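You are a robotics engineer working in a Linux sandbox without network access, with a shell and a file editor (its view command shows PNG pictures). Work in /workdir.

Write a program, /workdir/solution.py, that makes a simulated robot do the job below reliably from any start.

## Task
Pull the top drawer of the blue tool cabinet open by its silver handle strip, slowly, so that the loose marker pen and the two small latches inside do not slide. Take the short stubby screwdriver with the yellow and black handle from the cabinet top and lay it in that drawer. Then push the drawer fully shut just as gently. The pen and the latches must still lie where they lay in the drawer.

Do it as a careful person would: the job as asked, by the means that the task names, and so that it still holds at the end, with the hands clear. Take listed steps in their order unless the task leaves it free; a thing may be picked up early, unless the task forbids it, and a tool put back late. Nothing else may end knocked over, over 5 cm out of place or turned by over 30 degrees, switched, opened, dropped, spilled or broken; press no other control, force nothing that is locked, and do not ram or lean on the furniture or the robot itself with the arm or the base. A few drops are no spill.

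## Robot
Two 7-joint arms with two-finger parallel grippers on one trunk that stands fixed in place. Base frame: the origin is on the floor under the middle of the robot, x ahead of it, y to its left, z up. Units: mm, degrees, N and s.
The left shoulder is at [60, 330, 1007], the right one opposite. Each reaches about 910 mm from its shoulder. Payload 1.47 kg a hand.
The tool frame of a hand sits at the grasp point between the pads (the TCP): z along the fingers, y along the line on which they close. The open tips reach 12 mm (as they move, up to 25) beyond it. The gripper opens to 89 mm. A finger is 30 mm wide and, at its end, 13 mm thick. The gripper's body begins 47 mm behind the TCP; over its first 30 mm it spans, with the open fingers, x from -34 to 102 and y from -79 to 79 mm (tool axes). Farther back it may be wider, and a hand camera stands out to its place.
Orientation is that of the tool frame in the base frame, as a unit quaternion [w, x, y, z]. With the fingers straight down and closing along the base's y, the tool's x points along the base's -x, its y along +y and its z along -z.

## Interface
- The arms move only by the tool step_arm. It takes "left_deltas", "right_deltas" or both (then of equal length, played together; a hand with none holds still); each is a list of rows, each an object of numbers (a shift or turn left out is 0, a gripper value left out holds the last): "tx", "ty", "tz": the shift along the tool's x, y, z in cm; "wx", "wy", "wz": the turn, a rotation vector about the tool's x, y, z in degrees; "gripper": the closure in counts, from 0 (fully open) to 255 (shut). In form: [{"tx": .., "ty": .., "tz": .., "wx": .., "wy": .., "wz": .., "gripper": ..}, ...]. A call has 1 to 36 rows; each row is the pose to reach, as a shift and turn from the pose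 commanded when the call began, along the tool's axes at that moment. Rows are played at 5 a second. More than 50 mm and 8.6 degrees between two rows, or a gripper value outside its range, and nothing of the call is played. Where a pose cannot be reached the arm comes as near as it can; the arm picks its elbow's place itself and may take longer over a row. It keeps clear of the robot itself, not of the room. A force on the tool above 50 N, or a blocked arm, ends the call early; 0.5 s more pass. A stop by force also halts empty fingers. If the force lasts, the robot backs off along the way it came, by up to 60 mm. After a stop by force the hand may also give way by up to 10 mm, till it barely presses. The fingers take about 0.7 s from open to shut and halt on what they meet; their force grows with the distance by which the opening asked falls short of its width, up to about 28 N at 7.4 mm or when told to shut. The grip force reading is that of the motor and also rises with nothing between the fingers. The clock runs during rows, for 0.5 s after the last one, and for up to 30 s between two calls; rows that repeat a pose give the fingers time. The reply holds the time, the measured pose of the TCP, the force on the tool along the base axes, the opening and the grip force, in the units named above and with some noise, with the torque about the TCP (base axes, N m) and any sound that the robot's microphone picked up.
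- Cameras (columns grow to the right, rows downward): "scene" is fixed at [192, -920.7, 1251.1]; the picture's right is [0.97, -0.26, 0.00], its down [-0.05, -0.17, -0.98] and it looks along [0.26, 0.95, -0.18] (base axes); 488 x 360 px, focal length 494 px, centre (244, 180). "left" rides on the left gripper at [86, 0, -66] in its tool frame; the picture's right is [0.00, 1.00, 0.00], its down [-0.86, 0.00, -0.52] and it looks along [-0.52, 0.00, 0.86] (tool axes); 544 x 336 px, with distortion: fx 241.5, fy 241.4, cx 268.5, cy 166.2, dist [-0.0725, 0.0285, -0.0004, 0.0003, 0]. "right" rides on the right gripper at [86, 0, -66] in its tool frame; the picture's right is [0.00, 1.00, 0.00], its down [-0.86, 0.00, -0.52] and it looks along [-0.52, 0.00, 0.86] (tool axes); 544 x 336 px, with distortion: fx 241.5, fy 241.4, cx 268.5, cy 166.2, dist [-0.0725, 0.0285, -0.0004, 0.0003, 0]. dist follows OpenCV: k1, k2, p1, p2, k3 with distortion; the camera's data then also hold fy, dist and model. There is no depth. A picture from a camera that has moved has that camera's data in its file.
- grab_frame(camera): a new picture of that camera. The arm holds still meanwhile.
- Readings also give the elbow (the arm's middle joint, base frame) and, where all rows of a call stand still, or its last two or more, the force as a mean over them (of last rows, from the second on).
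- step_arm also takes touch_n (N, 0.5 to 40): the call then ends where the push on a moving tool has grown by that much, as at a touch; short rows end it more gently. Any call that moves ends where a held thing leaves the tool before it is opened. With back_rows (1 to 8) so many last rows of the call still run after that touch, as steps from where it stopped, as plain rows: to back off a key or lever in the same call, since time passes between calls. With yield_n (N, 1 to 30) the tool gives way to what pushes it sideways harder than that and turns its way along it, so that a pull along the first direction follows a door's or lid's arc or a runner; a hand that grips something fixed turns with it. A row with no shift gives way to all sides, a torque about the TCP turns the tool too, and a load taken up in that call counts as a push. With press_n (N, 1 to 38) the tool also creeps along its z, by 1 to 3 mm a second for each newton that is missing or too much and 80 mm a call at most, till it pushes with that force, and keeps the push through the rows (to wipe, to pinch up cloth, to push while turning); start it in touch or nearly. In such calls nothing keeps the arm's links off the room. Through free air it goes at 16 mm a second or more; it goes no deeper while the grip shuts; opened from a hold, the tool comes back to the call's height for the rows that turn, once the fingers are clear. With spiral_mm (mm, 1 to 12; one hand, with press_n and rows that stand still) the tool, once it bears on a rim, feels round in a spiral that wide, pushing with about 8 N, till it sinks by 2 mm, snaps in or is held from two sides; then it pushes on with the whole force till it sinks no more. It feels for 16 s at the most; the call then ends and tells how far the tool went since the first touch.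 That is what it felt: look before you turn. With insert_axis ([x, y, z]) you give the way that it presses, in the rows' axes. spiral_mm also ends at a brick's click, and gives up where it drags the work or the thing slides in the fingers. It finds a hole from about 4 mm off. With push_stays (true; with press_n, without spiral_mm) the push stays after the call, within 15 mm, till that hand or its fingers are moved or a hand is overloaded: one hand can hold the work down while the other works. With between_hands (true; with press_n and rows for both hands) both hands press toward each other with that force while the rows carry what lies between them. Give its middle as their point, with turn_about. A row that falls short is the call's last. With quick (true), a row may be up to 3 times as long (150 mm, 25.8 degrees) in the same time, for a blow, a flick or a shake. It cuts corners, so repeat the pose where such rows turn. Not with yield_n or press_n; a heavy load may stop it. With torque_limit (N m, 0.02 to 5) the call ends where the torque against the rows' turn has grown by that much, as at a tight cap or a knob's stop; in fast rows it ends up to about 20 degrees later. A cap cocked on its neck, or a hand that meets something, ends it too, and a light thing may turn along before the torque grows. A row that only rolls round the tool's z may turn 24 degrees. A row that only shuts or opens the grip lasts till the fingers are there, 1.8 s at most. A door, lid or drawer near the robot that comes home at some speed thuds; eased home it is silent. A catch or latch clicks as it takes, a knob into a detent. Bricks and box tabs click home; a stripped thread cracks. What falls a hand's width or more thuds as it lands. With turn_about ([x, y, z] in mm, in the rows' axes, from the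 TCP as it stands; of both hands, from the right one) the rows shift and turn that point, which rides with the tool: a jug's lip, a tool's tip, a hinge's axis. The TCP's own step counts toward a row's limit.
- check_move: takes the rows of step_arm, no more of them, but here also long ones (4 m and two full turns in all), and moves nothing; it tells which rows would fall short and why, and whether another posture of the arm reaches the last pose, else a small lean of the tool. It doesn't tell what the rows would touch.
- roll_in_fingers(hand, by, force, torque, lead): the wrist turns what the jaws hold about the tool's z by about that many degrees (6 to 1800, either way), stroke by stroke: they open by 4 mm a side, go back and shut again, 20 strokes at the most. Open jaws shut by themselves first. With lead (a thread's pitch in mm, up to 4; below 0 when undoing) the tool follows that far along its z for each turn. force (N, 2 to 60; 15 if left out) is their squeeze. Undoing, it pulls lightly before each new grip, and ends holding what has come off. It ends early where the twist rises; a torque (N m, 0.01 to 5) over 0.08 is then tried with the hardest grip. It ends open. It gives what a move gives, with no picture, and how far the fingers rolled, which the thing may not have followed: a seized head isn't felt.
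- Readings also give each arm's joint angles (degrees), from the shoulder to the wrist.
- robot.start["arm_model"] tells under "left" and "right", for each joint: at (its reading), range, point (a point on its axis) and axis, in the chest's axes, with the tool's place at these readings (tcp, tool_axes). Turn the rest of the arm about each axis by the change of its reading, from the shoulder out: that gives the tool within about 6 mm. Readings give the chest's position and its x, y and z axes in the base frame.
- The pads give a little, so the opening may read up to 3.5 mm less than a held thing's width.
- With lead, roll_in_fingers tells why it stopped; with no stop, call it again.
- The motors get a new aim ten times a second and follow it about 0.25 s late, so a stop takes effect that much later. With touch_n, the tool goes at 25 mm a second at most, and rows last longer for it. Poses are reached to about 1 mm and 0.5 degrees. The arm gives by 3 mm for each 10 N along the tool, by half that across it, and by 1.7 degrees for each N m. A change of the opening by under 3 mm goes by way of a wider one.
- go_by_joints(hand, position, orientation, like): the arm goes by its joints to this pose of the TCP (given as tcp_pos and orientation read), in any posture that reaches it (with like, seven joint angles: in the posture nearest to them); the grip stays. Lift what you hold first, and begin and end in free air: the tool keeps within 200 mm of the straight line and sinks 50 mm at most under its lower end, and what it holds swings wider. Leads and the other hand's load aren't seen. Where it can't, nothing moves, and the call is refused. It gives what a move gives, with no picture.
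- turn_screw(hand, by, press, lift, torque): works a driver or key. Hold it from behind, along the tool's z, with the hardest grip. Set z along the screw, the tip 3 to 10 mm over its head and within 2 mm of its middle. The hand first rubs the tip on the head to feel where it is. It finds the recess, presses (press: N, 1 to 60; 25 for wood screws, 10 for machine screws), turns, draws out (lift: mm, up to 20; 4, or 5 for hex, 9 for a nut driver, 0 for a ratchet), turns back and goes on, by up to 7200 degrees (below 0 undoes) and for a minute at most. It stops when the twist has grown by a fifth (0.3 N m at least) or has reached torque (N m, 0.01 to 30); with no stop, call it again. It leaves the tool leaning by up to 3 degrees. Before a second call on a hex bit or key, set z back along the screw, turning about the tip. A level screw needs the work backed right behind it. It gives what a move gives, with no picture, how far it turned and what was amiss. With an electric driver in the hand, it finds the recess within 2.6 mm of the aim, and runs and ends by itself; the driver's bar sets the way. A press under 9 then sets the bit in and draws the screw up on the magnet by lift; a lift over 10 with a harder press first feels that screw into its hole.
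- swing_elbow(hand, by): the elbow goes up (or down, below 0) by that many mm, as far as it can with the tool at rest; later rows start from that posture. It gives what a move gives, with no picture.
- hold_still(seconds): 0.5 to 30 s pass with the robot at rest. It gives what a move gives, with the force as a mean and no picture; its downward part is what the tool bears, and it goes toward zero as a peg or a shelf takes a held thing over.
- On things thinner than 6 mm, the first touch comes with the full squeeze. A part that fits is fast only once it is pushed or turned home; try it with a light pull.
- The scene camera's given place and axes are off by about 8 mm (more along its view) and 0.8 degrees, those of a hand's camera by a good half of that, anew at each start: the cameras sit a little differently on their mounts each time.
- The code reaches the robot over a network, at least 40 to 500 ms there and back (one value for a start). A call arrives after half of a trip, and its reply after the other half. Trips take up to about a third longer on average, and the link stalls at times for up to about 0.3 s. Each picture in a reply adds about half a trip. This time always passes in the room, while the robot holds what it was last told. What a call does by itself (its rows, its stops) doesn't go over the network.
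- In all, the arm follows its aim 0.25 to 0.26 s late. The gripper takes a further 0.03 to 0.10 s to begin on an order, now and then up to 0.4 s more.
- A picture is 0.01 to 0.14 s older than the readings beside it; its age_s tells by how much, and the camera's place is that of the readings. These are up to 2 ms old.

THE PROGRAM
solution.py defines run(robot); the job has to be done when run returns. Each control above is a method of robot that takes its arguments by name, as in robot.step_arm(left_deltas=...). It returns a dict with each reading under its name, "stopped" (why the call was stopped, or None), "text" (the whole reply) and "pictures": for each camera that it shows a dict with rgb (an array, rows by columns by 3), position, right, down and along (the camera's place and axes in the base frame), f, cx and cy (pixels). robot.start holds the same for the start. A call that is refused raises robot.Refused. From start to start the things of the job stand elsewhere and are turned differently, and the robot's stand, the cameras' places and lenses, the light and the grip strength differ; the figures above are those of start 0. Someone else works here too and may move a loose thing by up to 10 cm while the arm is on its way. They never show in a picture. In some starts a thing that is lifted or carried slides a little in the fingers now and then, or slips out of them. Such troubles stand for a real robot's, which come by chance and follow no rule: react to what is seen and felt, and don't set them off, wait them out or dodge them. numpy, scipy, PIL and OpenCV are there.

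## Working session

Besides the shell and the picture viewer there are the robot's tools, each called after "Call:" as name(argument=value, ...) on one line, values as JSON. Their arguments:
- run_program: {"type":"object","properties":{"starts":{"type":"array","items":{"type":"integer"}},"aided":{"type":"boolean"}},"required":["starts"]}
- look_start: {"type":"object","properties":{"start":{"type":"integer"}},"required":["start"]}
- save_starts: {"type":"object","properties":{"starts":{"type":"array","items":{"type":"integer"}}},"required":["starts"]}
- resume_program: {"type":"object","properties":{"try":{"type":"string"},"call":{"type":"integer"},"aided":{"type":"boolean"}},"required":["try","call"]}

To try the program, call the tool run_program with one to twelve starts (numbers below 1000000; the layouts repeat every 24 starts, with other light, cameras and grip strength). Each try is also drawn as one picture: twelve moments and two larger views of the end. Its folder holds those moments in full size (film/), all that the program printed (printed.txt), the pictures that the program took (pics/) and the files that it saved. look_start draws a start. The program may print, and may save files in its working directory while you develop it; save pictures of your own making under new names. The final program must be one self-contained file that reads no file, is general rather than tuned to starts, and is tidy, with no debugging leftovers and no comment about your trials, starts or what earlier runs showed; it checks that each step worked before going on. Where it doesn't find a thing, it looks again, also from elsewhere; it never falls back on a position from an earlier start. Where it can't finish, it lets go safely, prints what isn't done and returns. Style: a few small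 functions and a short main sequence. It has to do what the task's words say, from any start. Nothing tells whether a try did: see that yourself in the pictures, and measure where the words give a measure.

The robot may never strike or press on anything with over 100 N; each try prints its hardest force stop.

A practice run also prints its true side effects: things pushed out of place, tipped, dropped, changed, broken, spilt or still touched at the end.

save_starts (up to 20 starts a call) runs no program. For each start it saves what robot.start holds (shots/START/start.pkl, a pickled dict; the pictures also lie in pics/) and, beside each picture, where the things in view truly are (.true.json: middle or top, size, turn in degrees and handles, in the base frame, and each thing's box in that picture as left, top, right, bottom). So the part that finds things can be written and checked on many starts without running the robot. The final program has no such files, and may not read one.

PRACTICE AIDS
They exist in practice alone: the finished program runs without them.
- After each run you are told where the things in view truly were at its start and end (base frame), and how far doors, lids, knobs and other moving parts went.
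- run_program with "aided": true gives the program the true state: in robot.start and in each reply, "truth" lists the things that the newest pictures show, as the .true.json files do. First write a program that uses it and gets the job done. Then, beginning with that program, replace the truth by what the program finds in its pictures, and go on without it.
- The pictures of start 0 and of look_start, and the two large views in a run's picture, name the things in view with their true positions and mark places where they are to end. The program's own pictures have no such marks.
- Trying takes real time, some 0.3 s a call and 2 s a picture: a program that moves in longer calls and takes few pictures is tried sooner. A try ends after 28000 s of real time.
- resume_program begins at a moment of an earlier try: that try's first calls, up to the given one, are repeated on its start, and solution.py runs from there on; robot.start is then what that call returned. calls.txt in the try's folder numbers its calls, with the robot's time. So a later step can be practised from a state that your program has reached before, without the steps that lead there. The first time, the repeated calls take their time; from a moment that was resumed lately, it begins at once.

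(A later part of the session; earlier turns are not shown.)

```bash
cd /workdir; ls; ls dev dev/src runs; wc -l dev/src/*.py; cat dev/src/a_head.py dev/src/b_see.py
```

```text
dev
pics
runs
shots
solution.py
start0
dev:
arm.py
base.py
e1.py
e2.py
e3.py
lib.py
m1.py
m2.py
m3.py
m4.py
m5.py
m6.py
p1.py
src
t1.py
t2.py

dev/src:
a_head.py
b_see.py
c_arm.py
d_plan.py
e_job.py

runs:
003_start4
004_start4
005_start4
   85 dev/src/a_head.py
  163 dev/src/b_see.py
  145 dev/src/c_arm.py
  140 dev/src/d_plan.py
  212 dev/src/e_job.py
  745 total
"""Open the tool cabinet's top drawer, lay the stubby screwdriver in it and shut it again.

Units are mm, degrees and N; poses are 4 x 4 matrices. Once the cabinet is found, all poses are in
its frame: origin on the floor under the middle of its front, x into it, y to its left, z up.
"""
import itertools

import cv2
import numpy as np
from scipy import ndimage
from scipy.optimize import least_squares
from scipy.spatial.transform import Rotation

# The cabinet and its top drawer.
DEPTH, HALF_WIDTH, RIM_WIDTH, WALL_X = 460, 343, 9, 490
MAT_Z, RIM_Z, TOOLS_Z = 960, 970, 993
STRIP_Z, STRIP_OUT, STRIP_THICKNESS = 916, 34, 24
DRAWER_HALF_WIDTH, PANEL_THICKNESS = 300, 19
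FLOOR_Z, CONTENTS_Z, PANEL_Z = 852, 872, 934
TRAVEL, CATCH_LENGTH = 250, 22

# The screwdriver, from the middle of its handle: place along the axis, radius, look from there on.
DARK, YELLOW, STEEL = 0, 1, 2
PROFILE = np.array([(-25.5, 0, YELLOW), (-24.5, 8, YELLOW), (-21, 14.5, YELLOW), (-17, 17.3, YELLOW),
                    (-13.5, 17.3, DARK), (8, 16.3, DARK), (17.5, 13, YELLOW), (25, 14, YELLOW),
                    (29, 10, YELLOW), (30, 3.2, STEEL), (56, 3.2, DARK), (69, 1, DARK)])
AXIS_HEIGHT, AXIS_DIP = 16.5, 4

# The robot.
FULL_OPENING, TIP_REACH, FINGER_HALF_WIDTH = 89, 25, 15
WRIST_BACK, WRIST_OFFSET, WRIST_REACH = 247, 76, 640
CAMERA_PLACE, CAMERA_LEAN = (86, 0, -66), 31.2
MAST = (-125, 0)
CARRY_Z, HOVER_Z = 1040, 1120
CREEP, GLIDE = 3.5, 12                  # mean speeds of the drawer in its catch and beyond it, mm/s
HANDLE_WIDTHS, RELEASE_OPENING = (22, 48), 54

# Maps of the cabinet from above.
CELL = 2
MAP_X, MAP_Y = np.mgrid[-400:540:CELL, -420:420:CELL]
ON_MAT = (np.abs(MAP_X - DEPTH / 2) < DEPTH / 2 - RIM_WIDTH) & (np.abs(MAP_Y) < HALF_WIDTH - RIM_WIDTH)


class Trouble(Exception):
    """A step of the job did not work."""


# ---------------------------------------------------------------- geometry

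def shift(x=0.0, y=0.0, z=0.0):
    """Translations; the arguments may be arrays."""
    offset = np.stack(np.broadcast_arrays(x, y, z), -1)
    pose = np.tile(np.eye(4), offset.shape[:-1] + (1, 1))
    pose[..., :3, 3] = offset
    return pose


def turn(axis, degrees):
    """Rotations about x, y or z; the angle may be an array."""
    i, j = {"x": (1, 2), "y": (2, 0), "z": (0, 1)}[axis]
    angle = np.radians(degrees)
    pose = np.tile(np.eye(4), np.shape(angle) + (1, 1))
    pose[..., i, i] = pose[..., j, j] = np.cos(angle)
    pose[..., j, i], pose[..., i, j] = np.sin(angle), -np.sin(angle)
    return pose


def hand_down(heading, pitch=0.0, roll=0.0):
    """Fingers down with the camera toward heading; pitch swings the fingertips that way."""
    return turn("z", heading) @ turn("x", roll) @ turn("y", -pitch) @ turn("x", 180)


def apply(pose, points):
    return np.asarray(points) @ np.swapaxes(pose[..., :3, :3], -1, -2) + pose[..., None, :3, 3]


def heading_of(vector):
    return np.degrees(np.arctan2(vector[1], vector[0]))


def grid(*axes):
    """All combinations of the given values, one row each."""
    return np.array(list(itertools.product(*axes)), float)


# ---------------------------------------------------------------- seeing

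def sample(picture, layers, points):
    """Values of picture-sized layers where the points appear; 0 outside of the picture."""
    local = apply(picture["view"], points)
    depth = np.maximum(local[..., 2], 1e-3)
    x, y = (np.clip(local[..., i] / depth, -2, 2) for i in (0, 1))
    k1, k2, p1, p2, k3 = picture["dist"]
    r = x * x + y * y
    gain = 1 + r * (k1 + r * (k2 + r * k3))
    column = picture["cx"] + picture["f"] * (x * gain + 2 * p1 * x * y + p2 * (r + 2 * x * x))
    row = picture["cy"] + picture["fy"] * (y * gain + 2 * p2 * x * y + p1 * (r + 2 * y * y))
    return cv2.remap(np.float32(layers), np.float32(column), np.float32(row), cv2.INTER_LINEAR)


def in_frame(picture, frame):
    """The picture with the transform that takes points of that frame into its camera."""
    camera = shift(*picture["position"])
    camera[:3, :3] = np.transpose([picture["right"], picture["down"], picture["along"]])
    return dict(picture, view=np.linalg.inv(camera) @ frame)


def from_above(picture, layers, z):
    return sample(picture, layers, np.stack(np.broadcast_arrays(MAP_X, MAP_Y, z), -1))


def ramp(value, low, high):
    return np.clip((value - low) / (high - low), 0, 1)


def best_fit(score, guesses, steps):
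    """The level pose, near one of the guesses (x, y, yaw), with the highest score; and that score."""
    def rate(rows):
        parts = np.array_split(rows, len(rows) // 1000 + 1)
        return np.concatenate([score(shift(p[:, 0], p[:, 1]) @ turn("z", p[:, 2])) for p in parts])

    around = grid(*[(0, -1, 1)] * 3) * steps
    found = guesses[np.argsort(-rate(guesses))[:12]]
    for scale in np.repeat(0.5 ** np.arange(1, 6), 2):
        near = found[:, None] + around * scale
        found = near[np.arange(len(near)), rate(near.reshape(-1, 3)).reshape(len(near), -1).argmax(1)]
    scores = rate(found)
    x, y, yaw = found[scores.argmax()]
    return shift(x, y) @ turn("z", yaw), scores.max()


def blueness(picture):
    red, green, blue = np.moveaxis(np.float32(picture["rgb"]), -1, 0)
    return ramp((blue - red) / (red + green + blue + 30), 0.07, 0.17)


def see_cabinet(pictures):
    """The cabinet's pose from the blue rim around its dark mat, or None."""
    inner = HALF_WIDTH - RIM_WIDTH
    front = grid([RIM_WIDTH], np.linspace(-inner + 15, inner - 15, 24), [RIM_Z])
    side = grid(np.linspace(30, 330, 10), [inner], [MAT_Z + 3])
    rim = np.vstack([front - (6, 0, 0), side + (0, 6, 4), (side + (0, 6, 4)) * (1, -1, 1)])
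    mat = np.vstack([front + (6, 0, 0), side - (0, 6, 3), (side - (0, 6, 3)) * (1, -1, 1)])
    layers = []
    for picture in pictures:
        blue = blueness(picture)
        dark = ramp(picture["rgb"].mean(2), 140, 100) * (1 - blue)
        layers.append([ndimage.gaussian_filter(layer, 1.5) for layer in (blue, dark)])

    def score(poses):
        return np.mean([sample(picture, blue, apply(poses, rim)) * sample(picture, dark, apply(poses, mat))
                        for picture, (blue, dark) in zip(pictures, layers)], (0, 2))

    guesses = grid(range(350, 850, 10), range(-450, 451, 25), range(-70, 71, 2))
    pose, quality = best_fit(score, guesses, (10, 25, 2))
    return pose if quality > 0.25 else None


def screwdriver_surface():
    """Points on the screwdriver, their normals scaled by area, and their looks."""
    points, normals, looks = [], [], []
    angles = np.radians(range(-140, 141, 20))
    for (x0, r0, look), (x1, r1, _) in zip(PROFILE, PROFILE[1:]):
        rings = int(np.hypot(x1 - x0, r1 - r0) // 5 + 1)
        for part, angle in grid((np.arange(rings) + 0.5) / rings, angles):
            radius, out = r0 + part * (r1 - r0), np.array([0, np.sin(angle), np.cos(angle)])
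            points.append((x0 + part * (x1 - x0), 0, 0) + radius * out)
            normals.append(((r0 - r1, 0, 0) + (x1 - x0) * out) * radius * (angles[1] - angles[0]) / rings)
            looks.append(int(look))
    lying = turn("y", AXIS_DIP)
    return apply(shift(z=AXIS_HEIGHT) @ lying, points), apply(lying, normals), np.array(looks)


def balanced(picture, region, z):
    """The picture's colours as multiples of the grey ground in that region of the map."""
    seen = from_above(picture, picture["rgb"], z)[region]
    seen = seen[seen.min(1) > 0]
    return picture["rgb"] / np.maximum(np.median(seen if len(seen) else [[64] * 3], 0), 10)


def see_screwdriver(picture, region, z):
    """The pose of the screwdriver lying at height z within that region of the map, or None."""
    colours = balanced(picture, region, z) + 0.01
    light = colours[..., :2].min(2)
    bright = ramp(light, 1.5, 2.1) * ramp(light / colours.max(2), 0.6, 0.75)
    yellow = bright * ramp(1 - colours[..., 2] / light, 0.15, 0.3)
    spots = ndimage.gaussian_filter(from_above(picture, yellow, z + AXIS_HEIGHT) * region, 10 / CELL)
    if spots.max() < 0.04:
        return None
    peak = np.unravel_index(spots.argmax(), spots.shape)
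    glare = ndimage.binary_propagation(yellow > 0.5, mask=picture["rgb"][..., :2].min(2) > 240)
    yellow = np.maximum(yellow, glare)
    camera = np.linalg.inv(picture["view"])[:3, 3] - (MAP_X[peak], MAP_Y[peak], z + AXIS_HEIGHT)
    nearby = region & (np.hypot(MAP_X - MAP_X[peak], MAP_Y - MAP_Y[peak]) < 70)
    area = from_above(picture, yellow, z + AXIS_HEIGHT)[nearby].sum() * CELL ** 2 * camera[2] / np.linalg.norm(camera)
    layers = ndimage.gaussian_filter(np.dstack([1 - yellow, yellow, bright * (1 - yellow)]), (0.6, 0.6, 0))
    points, normals, looks = screwdriver_surface()
    parts = np.eye(3)[looks]

    def score(poses):
        poses = shift(z=z) @ poses
        towards = camera @ poses[:, :3, :3] / np.linalg.norm(camera)
        facing = np.maximum(towards @ normals.T, 0)
        match = sample(picture, layers, apply(poses, points))[:, np.arange(len(looks)), looks]
        found, expected = (facing * match) @ parts, facing @ parts + 1
        expected[:, YELLOW] = (expected[:, YELLOW] + area) / 2
        return (found / expected) @ (0.25, 0.6, 0.15)

    guesses = grid(range(-36, 37, 6), range(-36, 37, 6), range(0, 360, 15)) + (MAP_X[peak], MAP_Y[peak], 0)
    pose, quality = best_fit(score, guesses, (6, 6, 15))
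    return shift(z=z) @ pose if quality > 0.55 else None


def see_things(picture, region, z, darker):
    """Map of what stands out from the grey ground: coloured, bright, or darker than that share."""
    colours = ndimage.gaussian_filter(from_above(picture, balanced(picture, region, z), z + 10), (1, 1, 0))
    grey = colours.mean(2)
    coarse = np.where(region, grey, 1)[::5, ::5]
    ground = cv2.resize(ndimage.median_filter(coarse, 11), grey.shape[::-1])
    coloured = np.ptp(colours, axis=2) > 0.4 * np.maximum(grey, ground)
    things = region & (coloured | (grey > 1.8 * ground) | (grey < darker * ground))
    return ndimage.binary_opening(things, iterations=1)


def see_tools(picture):
    """Map of what the fingers must miss on the cabinet top; a dark grip joins two red ends."""
    tools = np.uint8(see_things(picture, ON_MAT, MAT_Z, 0) | ~ON_MAT)
    red, green, _ = np.moveaxis(from_above(picture, balanced(picture, ON_MAT, MAT_Z), MAT_Z + AXIS_HEIGHT), -1, 0)
    _, _, stats, centres = cv2.connectedComponentsWithStats(np.uint8((red > 1.5 * green + 0.3) & ON_MAT))
    areas = stats[:, cv2.CC_STAT_AREA] * CELL ** 2
    for a, b in itertools.combinations(centres[(areas > 80) & (areas < 1600)], 2):
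        if np.linalg.norm(a - b) * CELL < 115:
            cv2.line(tools, np.int32(a), np.int32(b), 1, 32 // CELL)
    return tools > 0


def drawer_floor(opening, border=0):
    """Map of the floor of the open drawer, as far as it is out of the cabinet."""
    return ((MAP_X > PANEL_THICKNESS - opening + border) & (MAP_X < -border)
            & (np.abs(MAP_Y) < DRAWER_HALF_WIDTH - border))


def see_panel(picture, opening):
    """Whether the blue front panel of the drawer is seen that far out of the cabinet."""
    points = grid(np.arange(-8, 28, 3) - opening, range(-250, 251, 20), [PANEL_Z]).reshape(12, -1, 3)
    return sample(picture, blueness(picture), points).mean(1).max() > 0.4
```

```bash
cd /workdir; cat dev/src/c_arm.py dev/src/d_plan.py
```

```text
# ---------------------------------------------------------------- moving

class Arm:
    """One arm with its hand camera. Poses are in self.frame."""

    def __init__(self, robot, side):
        self.robot, self.side, self.reply = robot, side, robot.start
        self.model = {key: np.array(value) for key, value in robot.start["arm_model"][side].items()}
        self.chest = shift(*robot.start["chest position"])
        self.chest[:3, :3] = np.transpose(robot.start["chest axes"])
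        self.left = 1 if side == "left" else -1
        self.frame = np.eye(4)

    def read(self, name):
        return np.array(self.reply[f"{self.side}_{name}"])

    def from_base(self, point):
        return apply(np.linalg.inv(self.frame), [point])[0]

    @property
    def pose(self):
        pose = shift(*self.read("tcp_pos"))
        pose[:3, :3] = Rotation.from_quat(np.roll(self.read("orientation"), -1)).as_matrix()
        return np.linalg.inv(self.frame) @ pose

    @property
    def shoulder(self):
        return self.from_base(apply(self.chest, self.model["point"])[0])

    @property
    def rest(self):
        """Where the hand waits: high up, before its own shoulder and a little outward."""
        base = shift(*apply(self.chest, self.model["point"])[0]) @ shift(220, 90 * self.left, 260)
        return np.linalg.inv(self.frame) @ base @ hand_down(20 * self.left)

    def forward(self, joints):
        moved = np.linalg.inv(self.frame) @ self.chest
        turns = Rotation.from_rotvec(self.model["axis"] * (joints - self.model["at"])[:, None], degrees=True)
        for rotation, point in zip(turns.as_matrix(), self.model["point"]):
            step = shift(*(point - rotation @ point))
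            step[:3, :3] = rotation
            moved = moved @ step
        tool = shift(*self.model["tcp"])
        tool[:3, :3] = self.model["tool_axes"].T
        return moved @ tool

    def stretch(self, poses):
        """The distance from the shoulder to the wrist that these poses need."""
        to_shoulder = self.shoulder - poses[..., :3, 3] + WRIST_BACK * poses[..., :3, 2]
        along = (to_shoulder * poses[..., :3, 2]).sum(-1)
        return np.hypot(along, np.sqrt((to_shoulder ** 2).sum(-1) - along ** 2) - WRIST_OFFSET)

    def posture(self, pose, near=None):
        """Joint angles for the pose, near the given ones or else elbow up; None if there are none."""
        if near is None:
            bearing = heading_of((self.frame @ pose)[:3, 3] - apply(self.frame, [self.shoulder])[0])
            near = np.array([-self.left * bearing, 0, 0, 90, 0, 70, 0])

        def error(joints):
            off = np.linalg.inv(pose) @ self.forward(joints)
            twist = Rotation.from_matrix(off[:3, :3]).as_rotvec(degrees=True)
            return np.r_[off[:3, 3], 3 * twist, (joints - near) * (0.02, 0.01, 0.03, 0.01, 0.01, 0.01, 0.001)]

        found = least_squares(error, near, method="lm", xtol=1e-4, max_nfev=400)
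        low, high = self.model["range"].T
        fits = np.linalg.norm(found.fun[:6]) < 1 and np.all((found.x > low + 8) & (found.x < high - 8))
        return found.x if fits else None

    def follows(self, poses, near=None):
        """The posture at the first of the poses if the arm can go on through all of them, else None."""
        first = joints = self.posture(poses[0], near)
        for pose in poses[1:]:
            joints = None if joints is None else self.posture(pose, joints)
        return None if joints is None else first

    def play(self, rows, **options):
        self.reply = self.robot.step_arm(**{f"{self.side}_deltas": rows}, **options)
        return not self.reply["stopped"]

    def line(self, goal, speed=150, **options):
        """Move straight to the goal with a soft start and end. False if the move was stopped."""
        change = np.linalg.inv(self.pose) @ goal
        way, twist = change[:3, 3], Rotation.from_matrix(change[:3, :3]).as_rotvec(degrees=True)
        count = int(np.clip(max(5 * np.linalg.norm(way) / speed, np.linalg.norm(twist) / 5) + 1, 3, 34))
        shares = (1 - np.cos(np.pi * np.r_[1:count + 1, count, count] / count)) / 2
        keys = ("tx", "ty", "tz", "wx", "wy", "wz")
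        return self.play([dict(zip(keys, (np.r_[way / 10, twist] * s).tolist())) for s in shares], **options)

    def travel(self, goal, speed=150):
        """A straight move through free air, which has to arrive."""
        if not self.line(goal, speed) or np.linalg.norm((self.pose - goal)[:3, 3]) > 10:
            raise Trouble(f"the {self.side} hand did not get through: {self.reply['stopped']}")

    def swing(self, goal, joints=None):
        """Change posture by the joints, high above the cabinet."""
        self.rise()
        joints = self.posture(goal) if joints is None else joints
        base = self.frame @ goal
        self.reply = self.robot.go_by_joints(
            hand=self.side, position=base[:3, 3].tolist(), like=joints.tolist(),
            orientation=np.roll(Rotation.from_matrix(base[:3, :3]).as_quat(), 1).tolist())
        if self.reply["stopped"]:
            raise Trouble(f"the {self.side} arm was stopped: {self.reply['stopped']}")

    def rise(self):
        """Go up to hovering height; where the reach is short, backward along the fingers."""
        pose = self.pose
        if pose[2, 3] < HOVER_Z - 30:
            goal = shift(z=HOVER_Z - pose[2, 3]) @ pose
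            self.travel(goal if self.stretch(goal) < WRIST_REACH - 20 else hover(pose))

    def park(self):
        if np.linalg.norm((self.pose - self.rest)[:3, 3]) > 20:
            self.swing(self.rest)

    def set_opening(self, width, rows=1):
        """Open or shut the fingers to that width, gradually if over several rows."""
        widths = np.r_[np.linspace(self.read("gripper_width"), width, rows + 1)[1:], width, width]
        self.play([{"gripper": int(np.clip(255 * (1 - w / FULL_OPENING), 0, 255))} for w in widths])

    def holds(self, least, most):
        return least < self.read("gripper_width") < most

    def look(self):
        self.reply = self.robot.grab_frame(camera=self.side)
        return in_frame(self.reply["pictures"][self.side], self.frame)

    def look_at(self, point, distance, heading=None):
        """A picture of the point from as nearly above as the arm can; None if it is out of reach."""
        heading = heading_of(point - self.shoulder) if heading is None else heading
        for slant in range(0, 41, 8):
            camera = shift(*point) @ hand_down(heading, slant) @ shift(z=-distance)
            pose = camera @ turn("y", CAMERA_LEAN) @ shift(*np.negative(CAMERA_PLACE))
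            joints = self.posture(pose) if self.stretch(pose) < WRIST_REACH - 20 else None
            if joints is not None:
                self.swing(pose, joints)
                return self.look()
        return None


def hover(pose):
    """The pose drawn back along the fingers up to hovering height."""
    return pose @ shift(z=(HOVER_Z - pose[2, 3]) / pose[2, 2])


# ---------------------------------------------------------------- planning

def tip_reach(opening):
    """How far the fingertips stand beyond the TCP at that opening."""
    return TIP_REACH - 13 * (opening / FULL_OPENING) ** 2.8


def hand_points(opening):
    """Points that outline the hand, in its tool frame."""
    inner = opening / 2
    boxes = [((-15, 15), (inner, inner + 13), (-8, tip_reach(opening))),    # fingertip
             ((-15, 15), (inner, inner + 20), (-45, -15)),                  # finger
             ((-13, 13), (25, 79), (-95, -45)),                             # linkage
             ((-34, 34), (0, 55), (-155, -47)),                             # body
             ((-56, -34), (0, 22), (-122, -82)),                            # plug
             ((72, 110), (0, 16), (-102, -60)),                             # camera
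             ((-45, 45), (0, 45), (-290, -160))]                            # wrist
    half = np.vstack([grid(np.linspace(*x, 3), y, np.linspace(*z, 3)) for x, y, z in boxes])
    return np.vstack([half, half * (1, -1, 1)])


def distance_map(taken):
    """Distance to the marked cells, negative inside of them."""
    if not taken.any():
        return np.full(taken.shape, 1000.0)
    return CELL * (ndimage.distance_transform_edt(~taken) - ndimage.distance_transform_edt(taken))


def cells_of(points):
    return (np.clip(np.rint((points[..., 0] - MAP_X[0, 0]) / CELL).astype(int), 0, MAP_X.shape[0] - 1),
            np.clip(np.rint((points[..., 1] - MAP_Y[0, 0]) / CELL).astype(int), 0, MAP_X.shape[1] - 1))


def clearance(points, obstacles):
    """The least gap between each set of points and the obstacles, given as (distance map, top)."""
    cells = cells_of(points)
    return np.min([np.maximum(distance[cells], points[..., 2] - top).min(-1) for distance, top in obstacles], 0)


def outline(screwdriver):
    """Map of the ground that the screwdriver covers."""
    local = apply(np.linalg.inv(screwdriver), np.stack([MAP_X, MAP_Y, 0 * MAP_X], -1))
    return np.abs(local[..., 1]) < np.interp(local[..., 0], PROFILE[:, 0], PROFILE[:, 1], left=0, right=0)


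def plan_pull(arms):
    """An arm, its level pose at the front of the strip, and its posture above that pose.

    The drawer comes out close to the robot, so the wrist needs the most room that there is between
    the mast and the shoulders; the hand may slant sideways for it, with its camera trailing.
    """
    options = []
    for arm, other in (arms, arms[::-1]):
        for y, slant in grid(range(-200, 201, 25), range(-45, 46, 15)):
            roll = 90 if (slant or -arm.left) > 0 else -90
            pose = shift(-STRIP_OUT, y, STRIP_Z) @ hand_down(slant, 90) @ turn("z", -roll)
            wrists = apply(shift(np.linspace(-TRAVEL - 50, 0, 7)) @ pose, [(0, 0, -WRIST_BACK)])[:, 0]
            gaps = [np.linalg.norm((wrists - point)[:, :2], axis=1) - least for point, least in
                    ((arm.from_base((*MAST, 0)), 110), (arm.shoulder, 260), (other.shoulder, 240))]
            room = min(np.min(gaps), WRIST_REACH - 200 - gaps[1].max() - 100, 60)
            options.append((0.5 * abs(slant) + 0.03 * abs(y) - room, arm, pose, roll))
    for _, arm, pose, roll in sorted(options, key=lambda option: option[0])[:40]:
        path = [shift(x, 0, z) @ pose for x, z in ((-100, HOVER_Z - STRIP_Z), (-100, 0), (0, 0), (-150, 0),
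                                                   (-TRAVEL - 50, 0), (-TRAVEL - 50, HOVER_Z - STRIP_Z))]
        near = np.array([50, 10, 0, 130, -130, 70, -arm.left * roll])
        if arm.follows(path, near) is not None:
            return arm, pose, near
    raise Trouble("neither hand can follow the drawer's strip")


def plan_grips(arms, screwdriver, obstacles):
    """Ways to grip the handle, best first, as (arm, pose, opening).

    The hand is upright and square to the handle unless reach or the neighbours ask for more.
    """
    flip, skew, pitch, roll, aside, along = grid(
        (0, 180), range(-30, 31, 10), range(-10, 61, 10), (-16, -8, 0, 8, 16), (-4, 0, 4), (-5, 0, 5)).T
    turned = hand_down(flip + skew, pitch, roll)
    awkward = 0.15 * np.abs(pitch) + 0.02 * skew ** 2 + 0.08 * roll ** 2 + 0.5 * np.abs(aside) + 0.5 * np.abs(along)
    options = []
    for opening in (50, 58, 68):
        lowest = np.minimum(*[apply(turned, hand_points(w))[..., 2].min(1) for w in (opening, 34)])
        back = -13 * turned[:, :3, 2]
        poses = screwdriver @ shift(back[:, 0] + along, back[:, 1] + aside, 2 - lowest) @ turned
        gap = np.min([clearance(apply(poses @ shift(z=-way), hand_points(opening)), obstacles)
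                      for way in (0, 25, 50)], 0)
        for arm in arms:
            stretch = arm.stretch(shift(z=CARRY_Z - poses[:, 2, 3]) @ poses)
            cost = awkward + 3 * np.maximum(9 - gap, 0) + 0.05 * opening + 0.01 * stretch
            options += [(cost[i], arm, poses[i], opening) for i in np.flatnonzero(stretch < WRIST_REACH)]
    return [option[1:] for option in sorted(options, key=lambda option: option[0])]


def plan_places(arm, grip, screwdriver, contents, opening):
    """Poses of the hand that lay the screwdriver on free floor of the drawer, best first."""
    x, y, yaw = grid(np.arange(50 - opening, -30, 12), range(-240, 241, 16), range(-150, 151, 15)).T
    spots = shift(x, y, FLOOR_Z) @ turn("z", yaw + heading_of(screwdriver[:3, 0]))
    held = np.linalg.inv(screwdriver) @ grip
    poses = spots @ held
    points = np.vstack([apply(held, hand_points(RELEASE_OPENING)), screwdriver_surface()[0][::11]])
    furniture = [(distance_map(~drawer_floor(opening)), PANEL_Z), (distance_map(MAP_X > 0), TOOLS_Z)]
    walls = np.concatenate([clearance(apply(part, points), furniture) for part in np.array_split(spots, 20)])
    distance = distance_map(contents)
    low = points[points[:, 2] < CONTENTS_Z - FLOOR_Z + 15]
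    free = distance[cells_of(apply(spots, low))].min(1)
    flown_over = np.minimum.accumulate(distance[::-1])[::-1][cells_of(spots[:, :3, 3])]
    inward = -arm.left * (arm.frame @ poses)[:, 1, 3]
    stretch = arm.stretch(poses)
    cost = (0.03 * np.abs(yaw) + 0.02 * np.abs(y - screwdriver[1, 3]) + 0.1 * np.maximum(inward - 50, 0)
            - 1.5 * np.minimum(walls, 30) - np.minimum(free, 45) - 0.3 * np.minimum(free, 100)
            - 0.2 * np.minimum(flown_over, 90))
    usable = np.flatnonzero((walls > 12) & (free > 12) & (inward < 170) & (stretch > 250) & (stretch < 600))
    return poses[usable[np.argsort(cost[usable])]]


def carry_path(grip, place):
    """Up, over the cabinet top to its front edge, and only then out over the drawer."""
    above = shift(z=CARRY_Z - place[2, 3]) @ place
    return [shift(z=CARRY_Z - grip[2, 3]) @ grip, shift(70 - above[0, 3]) @ above, above]


def plan_transfer(arms, screwdriver, tools, contents, opening):
    """An arm, its posture above the grip, the grip, the fingers' opening and the place in the drawer."""
    obstacles = [(distance_map(tools | outline(screwdriver)), TOOLS_Z), (distance_map(MAP_X > WALL_X), 3000)]
    tried = set()
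    for arm, grip, width in plan_grips(arms, screwdriver, obstacles):
        kind = (arm.side, *np.round(2 * grip[:3, :3].ravel()))
        if kind in tried or len(tried) > 20:
            continue
        tried.add(kind)
        if arm.follows([hover(grip), grip]) is None:
            continue
        places = plan_places(arm, grip, screwdriver, contents, opening)
        for place in places[:1500:100]:
            joints = arm.follows([hover(grip), grip, *carry_path(grip, place), place])
            if joints is not None:
                return arm, joints, grip, width, place
    raise Trouble("there is no way to take the screwdriver to a free place in the drawer")
```

```bash
cd /workdir; cat dev/src/e_job.py; cat dev/lib.py; cat dev/t1.py; cat dev/t2.py
```

```text
# ---------------------------------------------------------------- the job

def set_frame(arms, frame):
    for arm in arms:
        arm.frame = frame


def find_cabinet(robot, arms):
    """Make the cabinet's frame that of the arms, looking from other places if it is not in view."""
    frame = see_cabinet([in_frame(robot.start["pictures"][arm.side], np.eye(4)) for arm in arms])
    for heading in (0, 30, -30):
        if frame is None:
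            for arm in arms:
                arm.swing(shift(330, 200 * arm.left, 1280) @ hand_down(heading, 50))
            frame = see_cabinet([arm.look() for arm in arms])
    if frame is None:
        raise Trouble("the cabinet was not found")
    set_frame(arms, frame)


def grip_strip(arm, pose, near):
    """Feel for the front of the strip near the pose and pinch it; returns where its front is."""
    lead = np.abs(pose[0, :3]) @ (FINGER_HALF_WIDTH, 0, TIP_REACH)
    before = shift(-lead - 22) @ pose
    above = shift(-15, 0, HOVER_Z - STRIP_Z) @ before
    arm.swing(above, arm.posture(above, near))
    arm.set_opening(0)
    arm.travel(shift(-15) @ before)
    arm.travel(before)
    if arm.line(shift(45) @ before, 8, touch_n=2.5):
        raise Trouble("the drawer's strip was not felt where it was expected")
    front = arm.pose[0, 3] + lead
    touched = shift(front - pose[0, 3] - lead) @ pose
    arm.travel(shift(-8) @ touched, 30)
    arm.set_opening(52)
    if not arm.line(shift(STRIP_OUT - 9) @ touched, 20, touch_n=8):
        raise Trouble("the fingers did not get around the strip")
    arm.set_opening(STRIP_THICKNESS + 4)
    arm.set_opening(0, rows=6)
    if not arm.holds(STRIP_THICKNESS - 5, STRIP_THICKNESS + 5):
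        raise Trouble("the strip is not between the fingers")
    return front


def slide_drawer(arm, goal, speed):
    """Slide the held drawer till the hand is at that x, giving way to the runners."""
    start = arm.pose[0, 3]
    for x in np.linspace(start, goal, int(abs(goal - start) / (6.5 * speed)) + 2)[1:]:
        arrived = arm.line(shift(x - arm.pose[0, 3]) @ arm.pose, speed, yield_n=5)
        if not arrived or not arm.holds(STRIP_THICKNESS - 5, STRIP_THICKNESS + 5):
            raise Trouble(f"the drawer did not slide: {arm.reply['stopped'] or 'the strip left the fingers'}")


def leave_strip(arm):
    arm.set_opening(STRIP_THICKNESS + 4, rows=3)
    arm.set_opening(52)
    arm.travel(shift(-45) @ arm.pose, 40)
    arm.rise()
    arm.set_opening(FULL_OPENING)


def open_drawer(arms, arm, pose, near):
    """Pull the drawer out; the touch and the runners correct the frame. Returns how far it is open."""
    front = grip_strip(arm, pose, near)
    set_frame(arms, arm.frame @ shift(front + STRIP_OUT))
    start = arm.pose
    slide_drawer(arm, start[0, 3] - CATCH_LENGTH, CREEP)
    slide_drawer(arm, start[0, 3] - TRAVEL, GLIDE)
    way = (start - arm.pose)[:3, 3]
    leave_strip(arm)
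    set_frame(arms, arm.frame @ shift(y=start[1, 3]) @ turn("z", heading_of(way)) @ shift(y=-start[1, 3]))
    return np.linalg.norm(way[:2])


def shut_drawer(arm, pose, near, opening):
    """Hold the drawer back against its catch, and ease it in till it bears on its stop."""
    front = grip_strip(arm, shift(-opening) @ pose, near)
    home = arm.pose[0, 3] - front - STRIP_OUT
    slide_drawer(arm, home - CATCH_LENGTH, GLIDE)
    slide_drawer(arm, home - 2, CREEP)
    for _ in range(10):
        arm.line(shift(1.5) @ arm.pose, CREEP)
        if -arm.read("ft_force") @ arm.frame[:3, 0] > 10:
            break
    else:
        raise Trouble("the drawer's stop was not felt")
    left_open = home - arm.pose[0, 3]
    arm.line(shift(-2) @ arm.pose, CREEP)
    leave_strip(arm)
    if left_open > 3:
        raise Trouble(f"the drawer stopped {left_open:.0f} mm short of shut")


def alone(arms, arm):
    """That arm, with the other one out of its way."""
    for other in arms:
        if other is not arm:
            other.park()
    return arm


def look_in_drawer(arm, opening):
    """The screwdriver's pose if it lies in the drawer, and the map of the drawer's contents."""
    for y in (0, 60, -60):
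        picture = arm.look_at(np.array([-opening / 2 - 10, y, FLOOR_Z]), 380, heading=0)
        if picture is not None and see_panel(picture, opening):
            in_view = drawer_floor(opening) | ((np.abs(MAP_X - 20) < 25) & (np.abs(MAP_Y) < DRAWER_HALF_WIDTH))
            return (see_screwdriver(picture, in_view, FLOOR_Z),
                    see_things(picture, drawer_floor(opening, 8), FLOOR_Z, 0.7))
    raise Trouble("the drawer is not seen open")


def look_on_top(arms, arm, expected):
    """The screwdriver's pose on the cabinet top, from a close look, and the map of the tools."""
    for y in (None, 0, 180, -180):
        if y is not None:
            arm = alone(arms, nearest(arms, (150, y, MAT_Z)) if y else arm)
            picture = arm.look_at(np.array([170, y, MAT_Z]), 400, heading=0)
            expected = picture and see_screwdriver(picture, ON_MAT, MAT_Z)
        if expected is not None:
            arm = alone(arms, nearest(arms, expected[:3, 3]))
            picture = arm.look_at(expected[:3, 3], 270)
            found = picture and see_screwdriver(picture, ON_MAT, MAT_Z)
            if found is not None:
                return found, see_tools(picture) & ~ndimage.binary_dilation(outline(found), iterations=3)
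    return None, None


def nearest(arms, point):
    return min(arms, key=lambda arm: np.linalg.norm(arm.shoulder - point))


def still_there(arm, screwdriver):
    seen = see_screwdriver(arm.look(), ON_MAT, MAT_Z)
    if seen is None:
        return False
    off = np.linalg.inv(screwdriver) @ seen
    return np.linalg.norm(off[:2, 3]) < 14 and abs(heading_of(off[:3, 0])) < 20


def pick(arm, joints, grip, width, screwdriver):
    """Grip the handle. False, with the hand drawn back, if it has moved or was missed."""
    arm.swing(hover(grip), joints)
    arm.travel(grip @ shift(z=-60))
    if still_there(arm, screwdriver):
        arm.set_opening(width)
        arm.line(grip, 20, touch_n=4)
        if arm.pose[2, 3] < grip[2, 3] + 6 and still_there(arm, screwdriver):
            arm.set_opening(0, rows=8)
            if arm.holds(*HANDLE_WIDTHS):
                return True
            arm.set_opening(width)
        arm.travel(grip @ shift(z=-60), 60)
    arm.set_opening(FULL_OPENING)
    return False


def lay(arm, grip, place):
    """Carry the screwdriver to its place and let go once the floor bears it. False if it slipped out."""
    steps = [(pose, 70) for pose in carry_path(grip, place)] + [(shift(z=35) @ place, 60)]
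    for pose, speed in steps:
        arrived = arm.line(pose, speed)
        if not arm.holds(*HANDLE_WIDTHS):
            arm.rise()
            arm.set_opening(FULL_OPENING)
            return False
        if not arrived:
            raise Trouble(f"the carry was stopped: {arm.reply['stopped']}")
    set_down(arm, place[2, 3] - 8)
    return True


def set_down(arm, lowest):
    """Lower the hand till something bears its load, let go and rise."""
    arm.line(shift(z=lowest - arm.pose[2, 3]) @ arm.pose, 10, touch_n=2.5)
    arm.set_opening(arm.read("gripper_width") + 6, rows=4)
    arm.set_opening(RELEASE_OPENING, rows=2)
    arm.travel(shift(z=40) @ arm.pose, 40)
    arm.rise()
    arm.set_opening(FULL_OPENING)


def stow_screwdriver(arms, arm, opening):
    """Move the screwdriver into the open drawer, going on till it is seen to lie there."""
    for _ in range(5):
        stowed, contents = look_in_drawer(arm, opening)
        if stowed is not None:
            return
        screwdriver = None
        for _ in range(4):
            screwdriver, tools = look_on_top(arms, arm, screwdriver)
            if screwdriver is None:
                raise Trouble("the screwdriver was not found")
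            arm, joints, grip, width, place = plan_transfer(arms, screwdriver, tools, contents, opening)
            if pick(alone(arms, arm), joints, grip, width, screwdriver):
                lay(arm, grip, place)
                break
    raise Trouble("the screwdriver could not be moved")


def run(robot):
    arms = [Arm(robot, "left"), Arm(robot, "right")]
    try:
        find_cabinet(robot, arms)
        puller, pose, near = plan_pull(arms)
        opening = open_drawer(arms, alone(arms, puller), pose, near)
        stow_screwdriver(arms, puller, opening)
        shut_drawer(alone(arms, puller), pose, near, opening)
        puller.park()
        print("Done")
    except (Trouble, robot.Refused) as trouble:
        print("Not done:", trouble)
import pickle, json, numpy as np, cv2
from scipy.spatial.transform import Rotation as Rot
def load(s):
    d=pickle.load(open(f'/workdir/shots/{s}/start.pkl','rb'))
    th={}
    for c in ['scene','left','right']:
        for t in json.load(open(f'/workdir/shots/{s}/pics/000_{c}.true.json'))['things']: th[t['name']]=t
    return d,th
def cabframe(th):
    dr=th['top tool cabinet drawer']
    u=-np.array(dr['axis'],float); u/=np.linalg.norm(u); v=np.cross([0,0,1],u)
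    o=np.array(dr['handles'][0],float); o[2]=0
    return o,np.array([u,v,[0,0,1]]).T
def project(p,P):
    P=np.asarray(P,float); d=P-np.asarray(p['position'])
    z=d@np.asarray(p['along']); z=np.where(z>1,z,np.nan)
    x=d@np.asarray(p['right'])/z; y=d@np.asarray(p['down'])/z
    if 'dist' in p:
        k1,k2,p1,p2,k3=p['dist']; r=x*x+y*y; g=1+r*(k1+r*(k2+r*k3))
        x,y=x*g+2*p1*x*y+p2*(r+2*x*x), y*g+p1*(r+2*y*y)+2*p2*x*y
    return np.stack([p['f']*x+p['cx'],p.get('fy',p['f'])*y+p['cy']],-1)
def ray(p,uv):
    K=np.array([[p['f'],0,p['cx']],[0,p.get('fy',p['f']),p['cy']],[0,0,1]])
    n=cv2.undistortPoints(np.asarray(uv,float).reshape(-1,1,2),K,np.asarray(p.get('dist',np.zeros(5)),float)).reshape(-1,2)
    return n[:,:1]*np.asarray(p['right'])+n[:,1:]*np.asarray(p['down'])+np.asarray(p['along'])
def sample(p,P):
    uv=np.nan_to_num(project(p,P),nan=-99).astype(np.float32)
    return cv2.remap(p['rgb'],uv[...,0],uv[...,1],cv2.INTER_CUBIC)
def loadpic(path):
    p=json.load(open(path.replace('.png','.json'))); p['rgb']=cv2.imread(path)[...,::-1].copy(); return p
def save(name,im): cv2.imwrite('/workdir/pics/'+name,np.ascontiguousarray(im[...,::-1]) if im.ndim==3 else im)
import sys,time
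exec(open('src/a_head.py').read()+open('src/b_see.py').read())
import lib
np.set_printoptions(precision=1,suppress=True,linewidth=170)
for s in range(int(sys.argv[1]),int(sys.argv[2])):
    d,th=lib.load(s); o,R=lib.cabframe(th); C=np.eye(4); C[:3,:3]=R; C[:3,3]=o+33*R[:,0]
    t=time.time()
    P,q=see_cabinet([in_frame(d['pictures'][c],np.eye(4)) for c in('left','right')])
    E=np.linalg.inv(C)@P
    print(s,'cab',E[:2,3],round(heading_of(E[:3,0]),2),round(float(q),2),round(time.time()-t,1),end=' | ')
    sd=th['stubby screwdriver']; S=np.linalg.inv(C)@shift(*sd['centre'])@turn('z',sd['yaw'])@shift(-22)
    for c in('left','right'):
        t=time.time()
        T,q=see_screwdriver(in_frame(d['pictures'][c],C),ON_MAT,MAT_Z)
        if T is None: print(c,None,end=' ')
        else: print(c,(T-S)[:2,3],round(heading_of((np.linalg.inv(S)@T)[:3,0])),round(float(q),2),round(time.time()-t,1),end=' ')
    print()
import sys,time
exec(''.join(open(f'src/{n}.py').read() for n in('a_head','b_see','c_arm','d_plan','e_job')))
import lib
np.set_printoptions(precision=0,suppress=True,linewidth=190)
class R: pass
for s in map(int,sys.argv[1:]):
    d,th=lib.load(s); o,Rm=lib.cabframe(th); C=np.eye(4); C[:3,:3]=Rm; C[:3,3]=o+33*Rm[:,0]
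    r=R(); r.start=d; arms=[Arm(r,'left'),Arm(r,'right')]; set_frame(arms,C)
    t=time.time(); arm,pose,near=plan_pull(arms)
    print(s,'pull',arm.side,pose[:3,3],'slant',round(heading_of(pose[:3,2])),'x',pose[:3,0].round(1)*10,arm.posture(pose,near),arm.posture(shift(-300)@pose,near),round(time.time()-t,1))
    sd=th['stubby screwdriver']; S=np.linalg.inv(C)@shift(*sd['centre'][:2],960)@turn('z',sd['yaw'])@shift(-22)
    t=time.time(); arm,j,g,w,pl=plan_transfer(arms,S,~ON_MAT,ON_MAT&False,250)
    L=np.linalg.inv(S)@g
    print('    grip',arm.side,j,'w',w,'off',L[:3,3],'tilt',round(np.degrees(np.arccos(-L[2,2]))),'skew',round((heading_of(L[:3,1])-90+90)%180-90),'roll',round(np.degrees(np.arcsin(L[2,1]))),'stretch',round(arm.stretch(g)),'place',pl[:3,3],round(heading_of(pl[:3,0])),round(time.time()-t,1))
```

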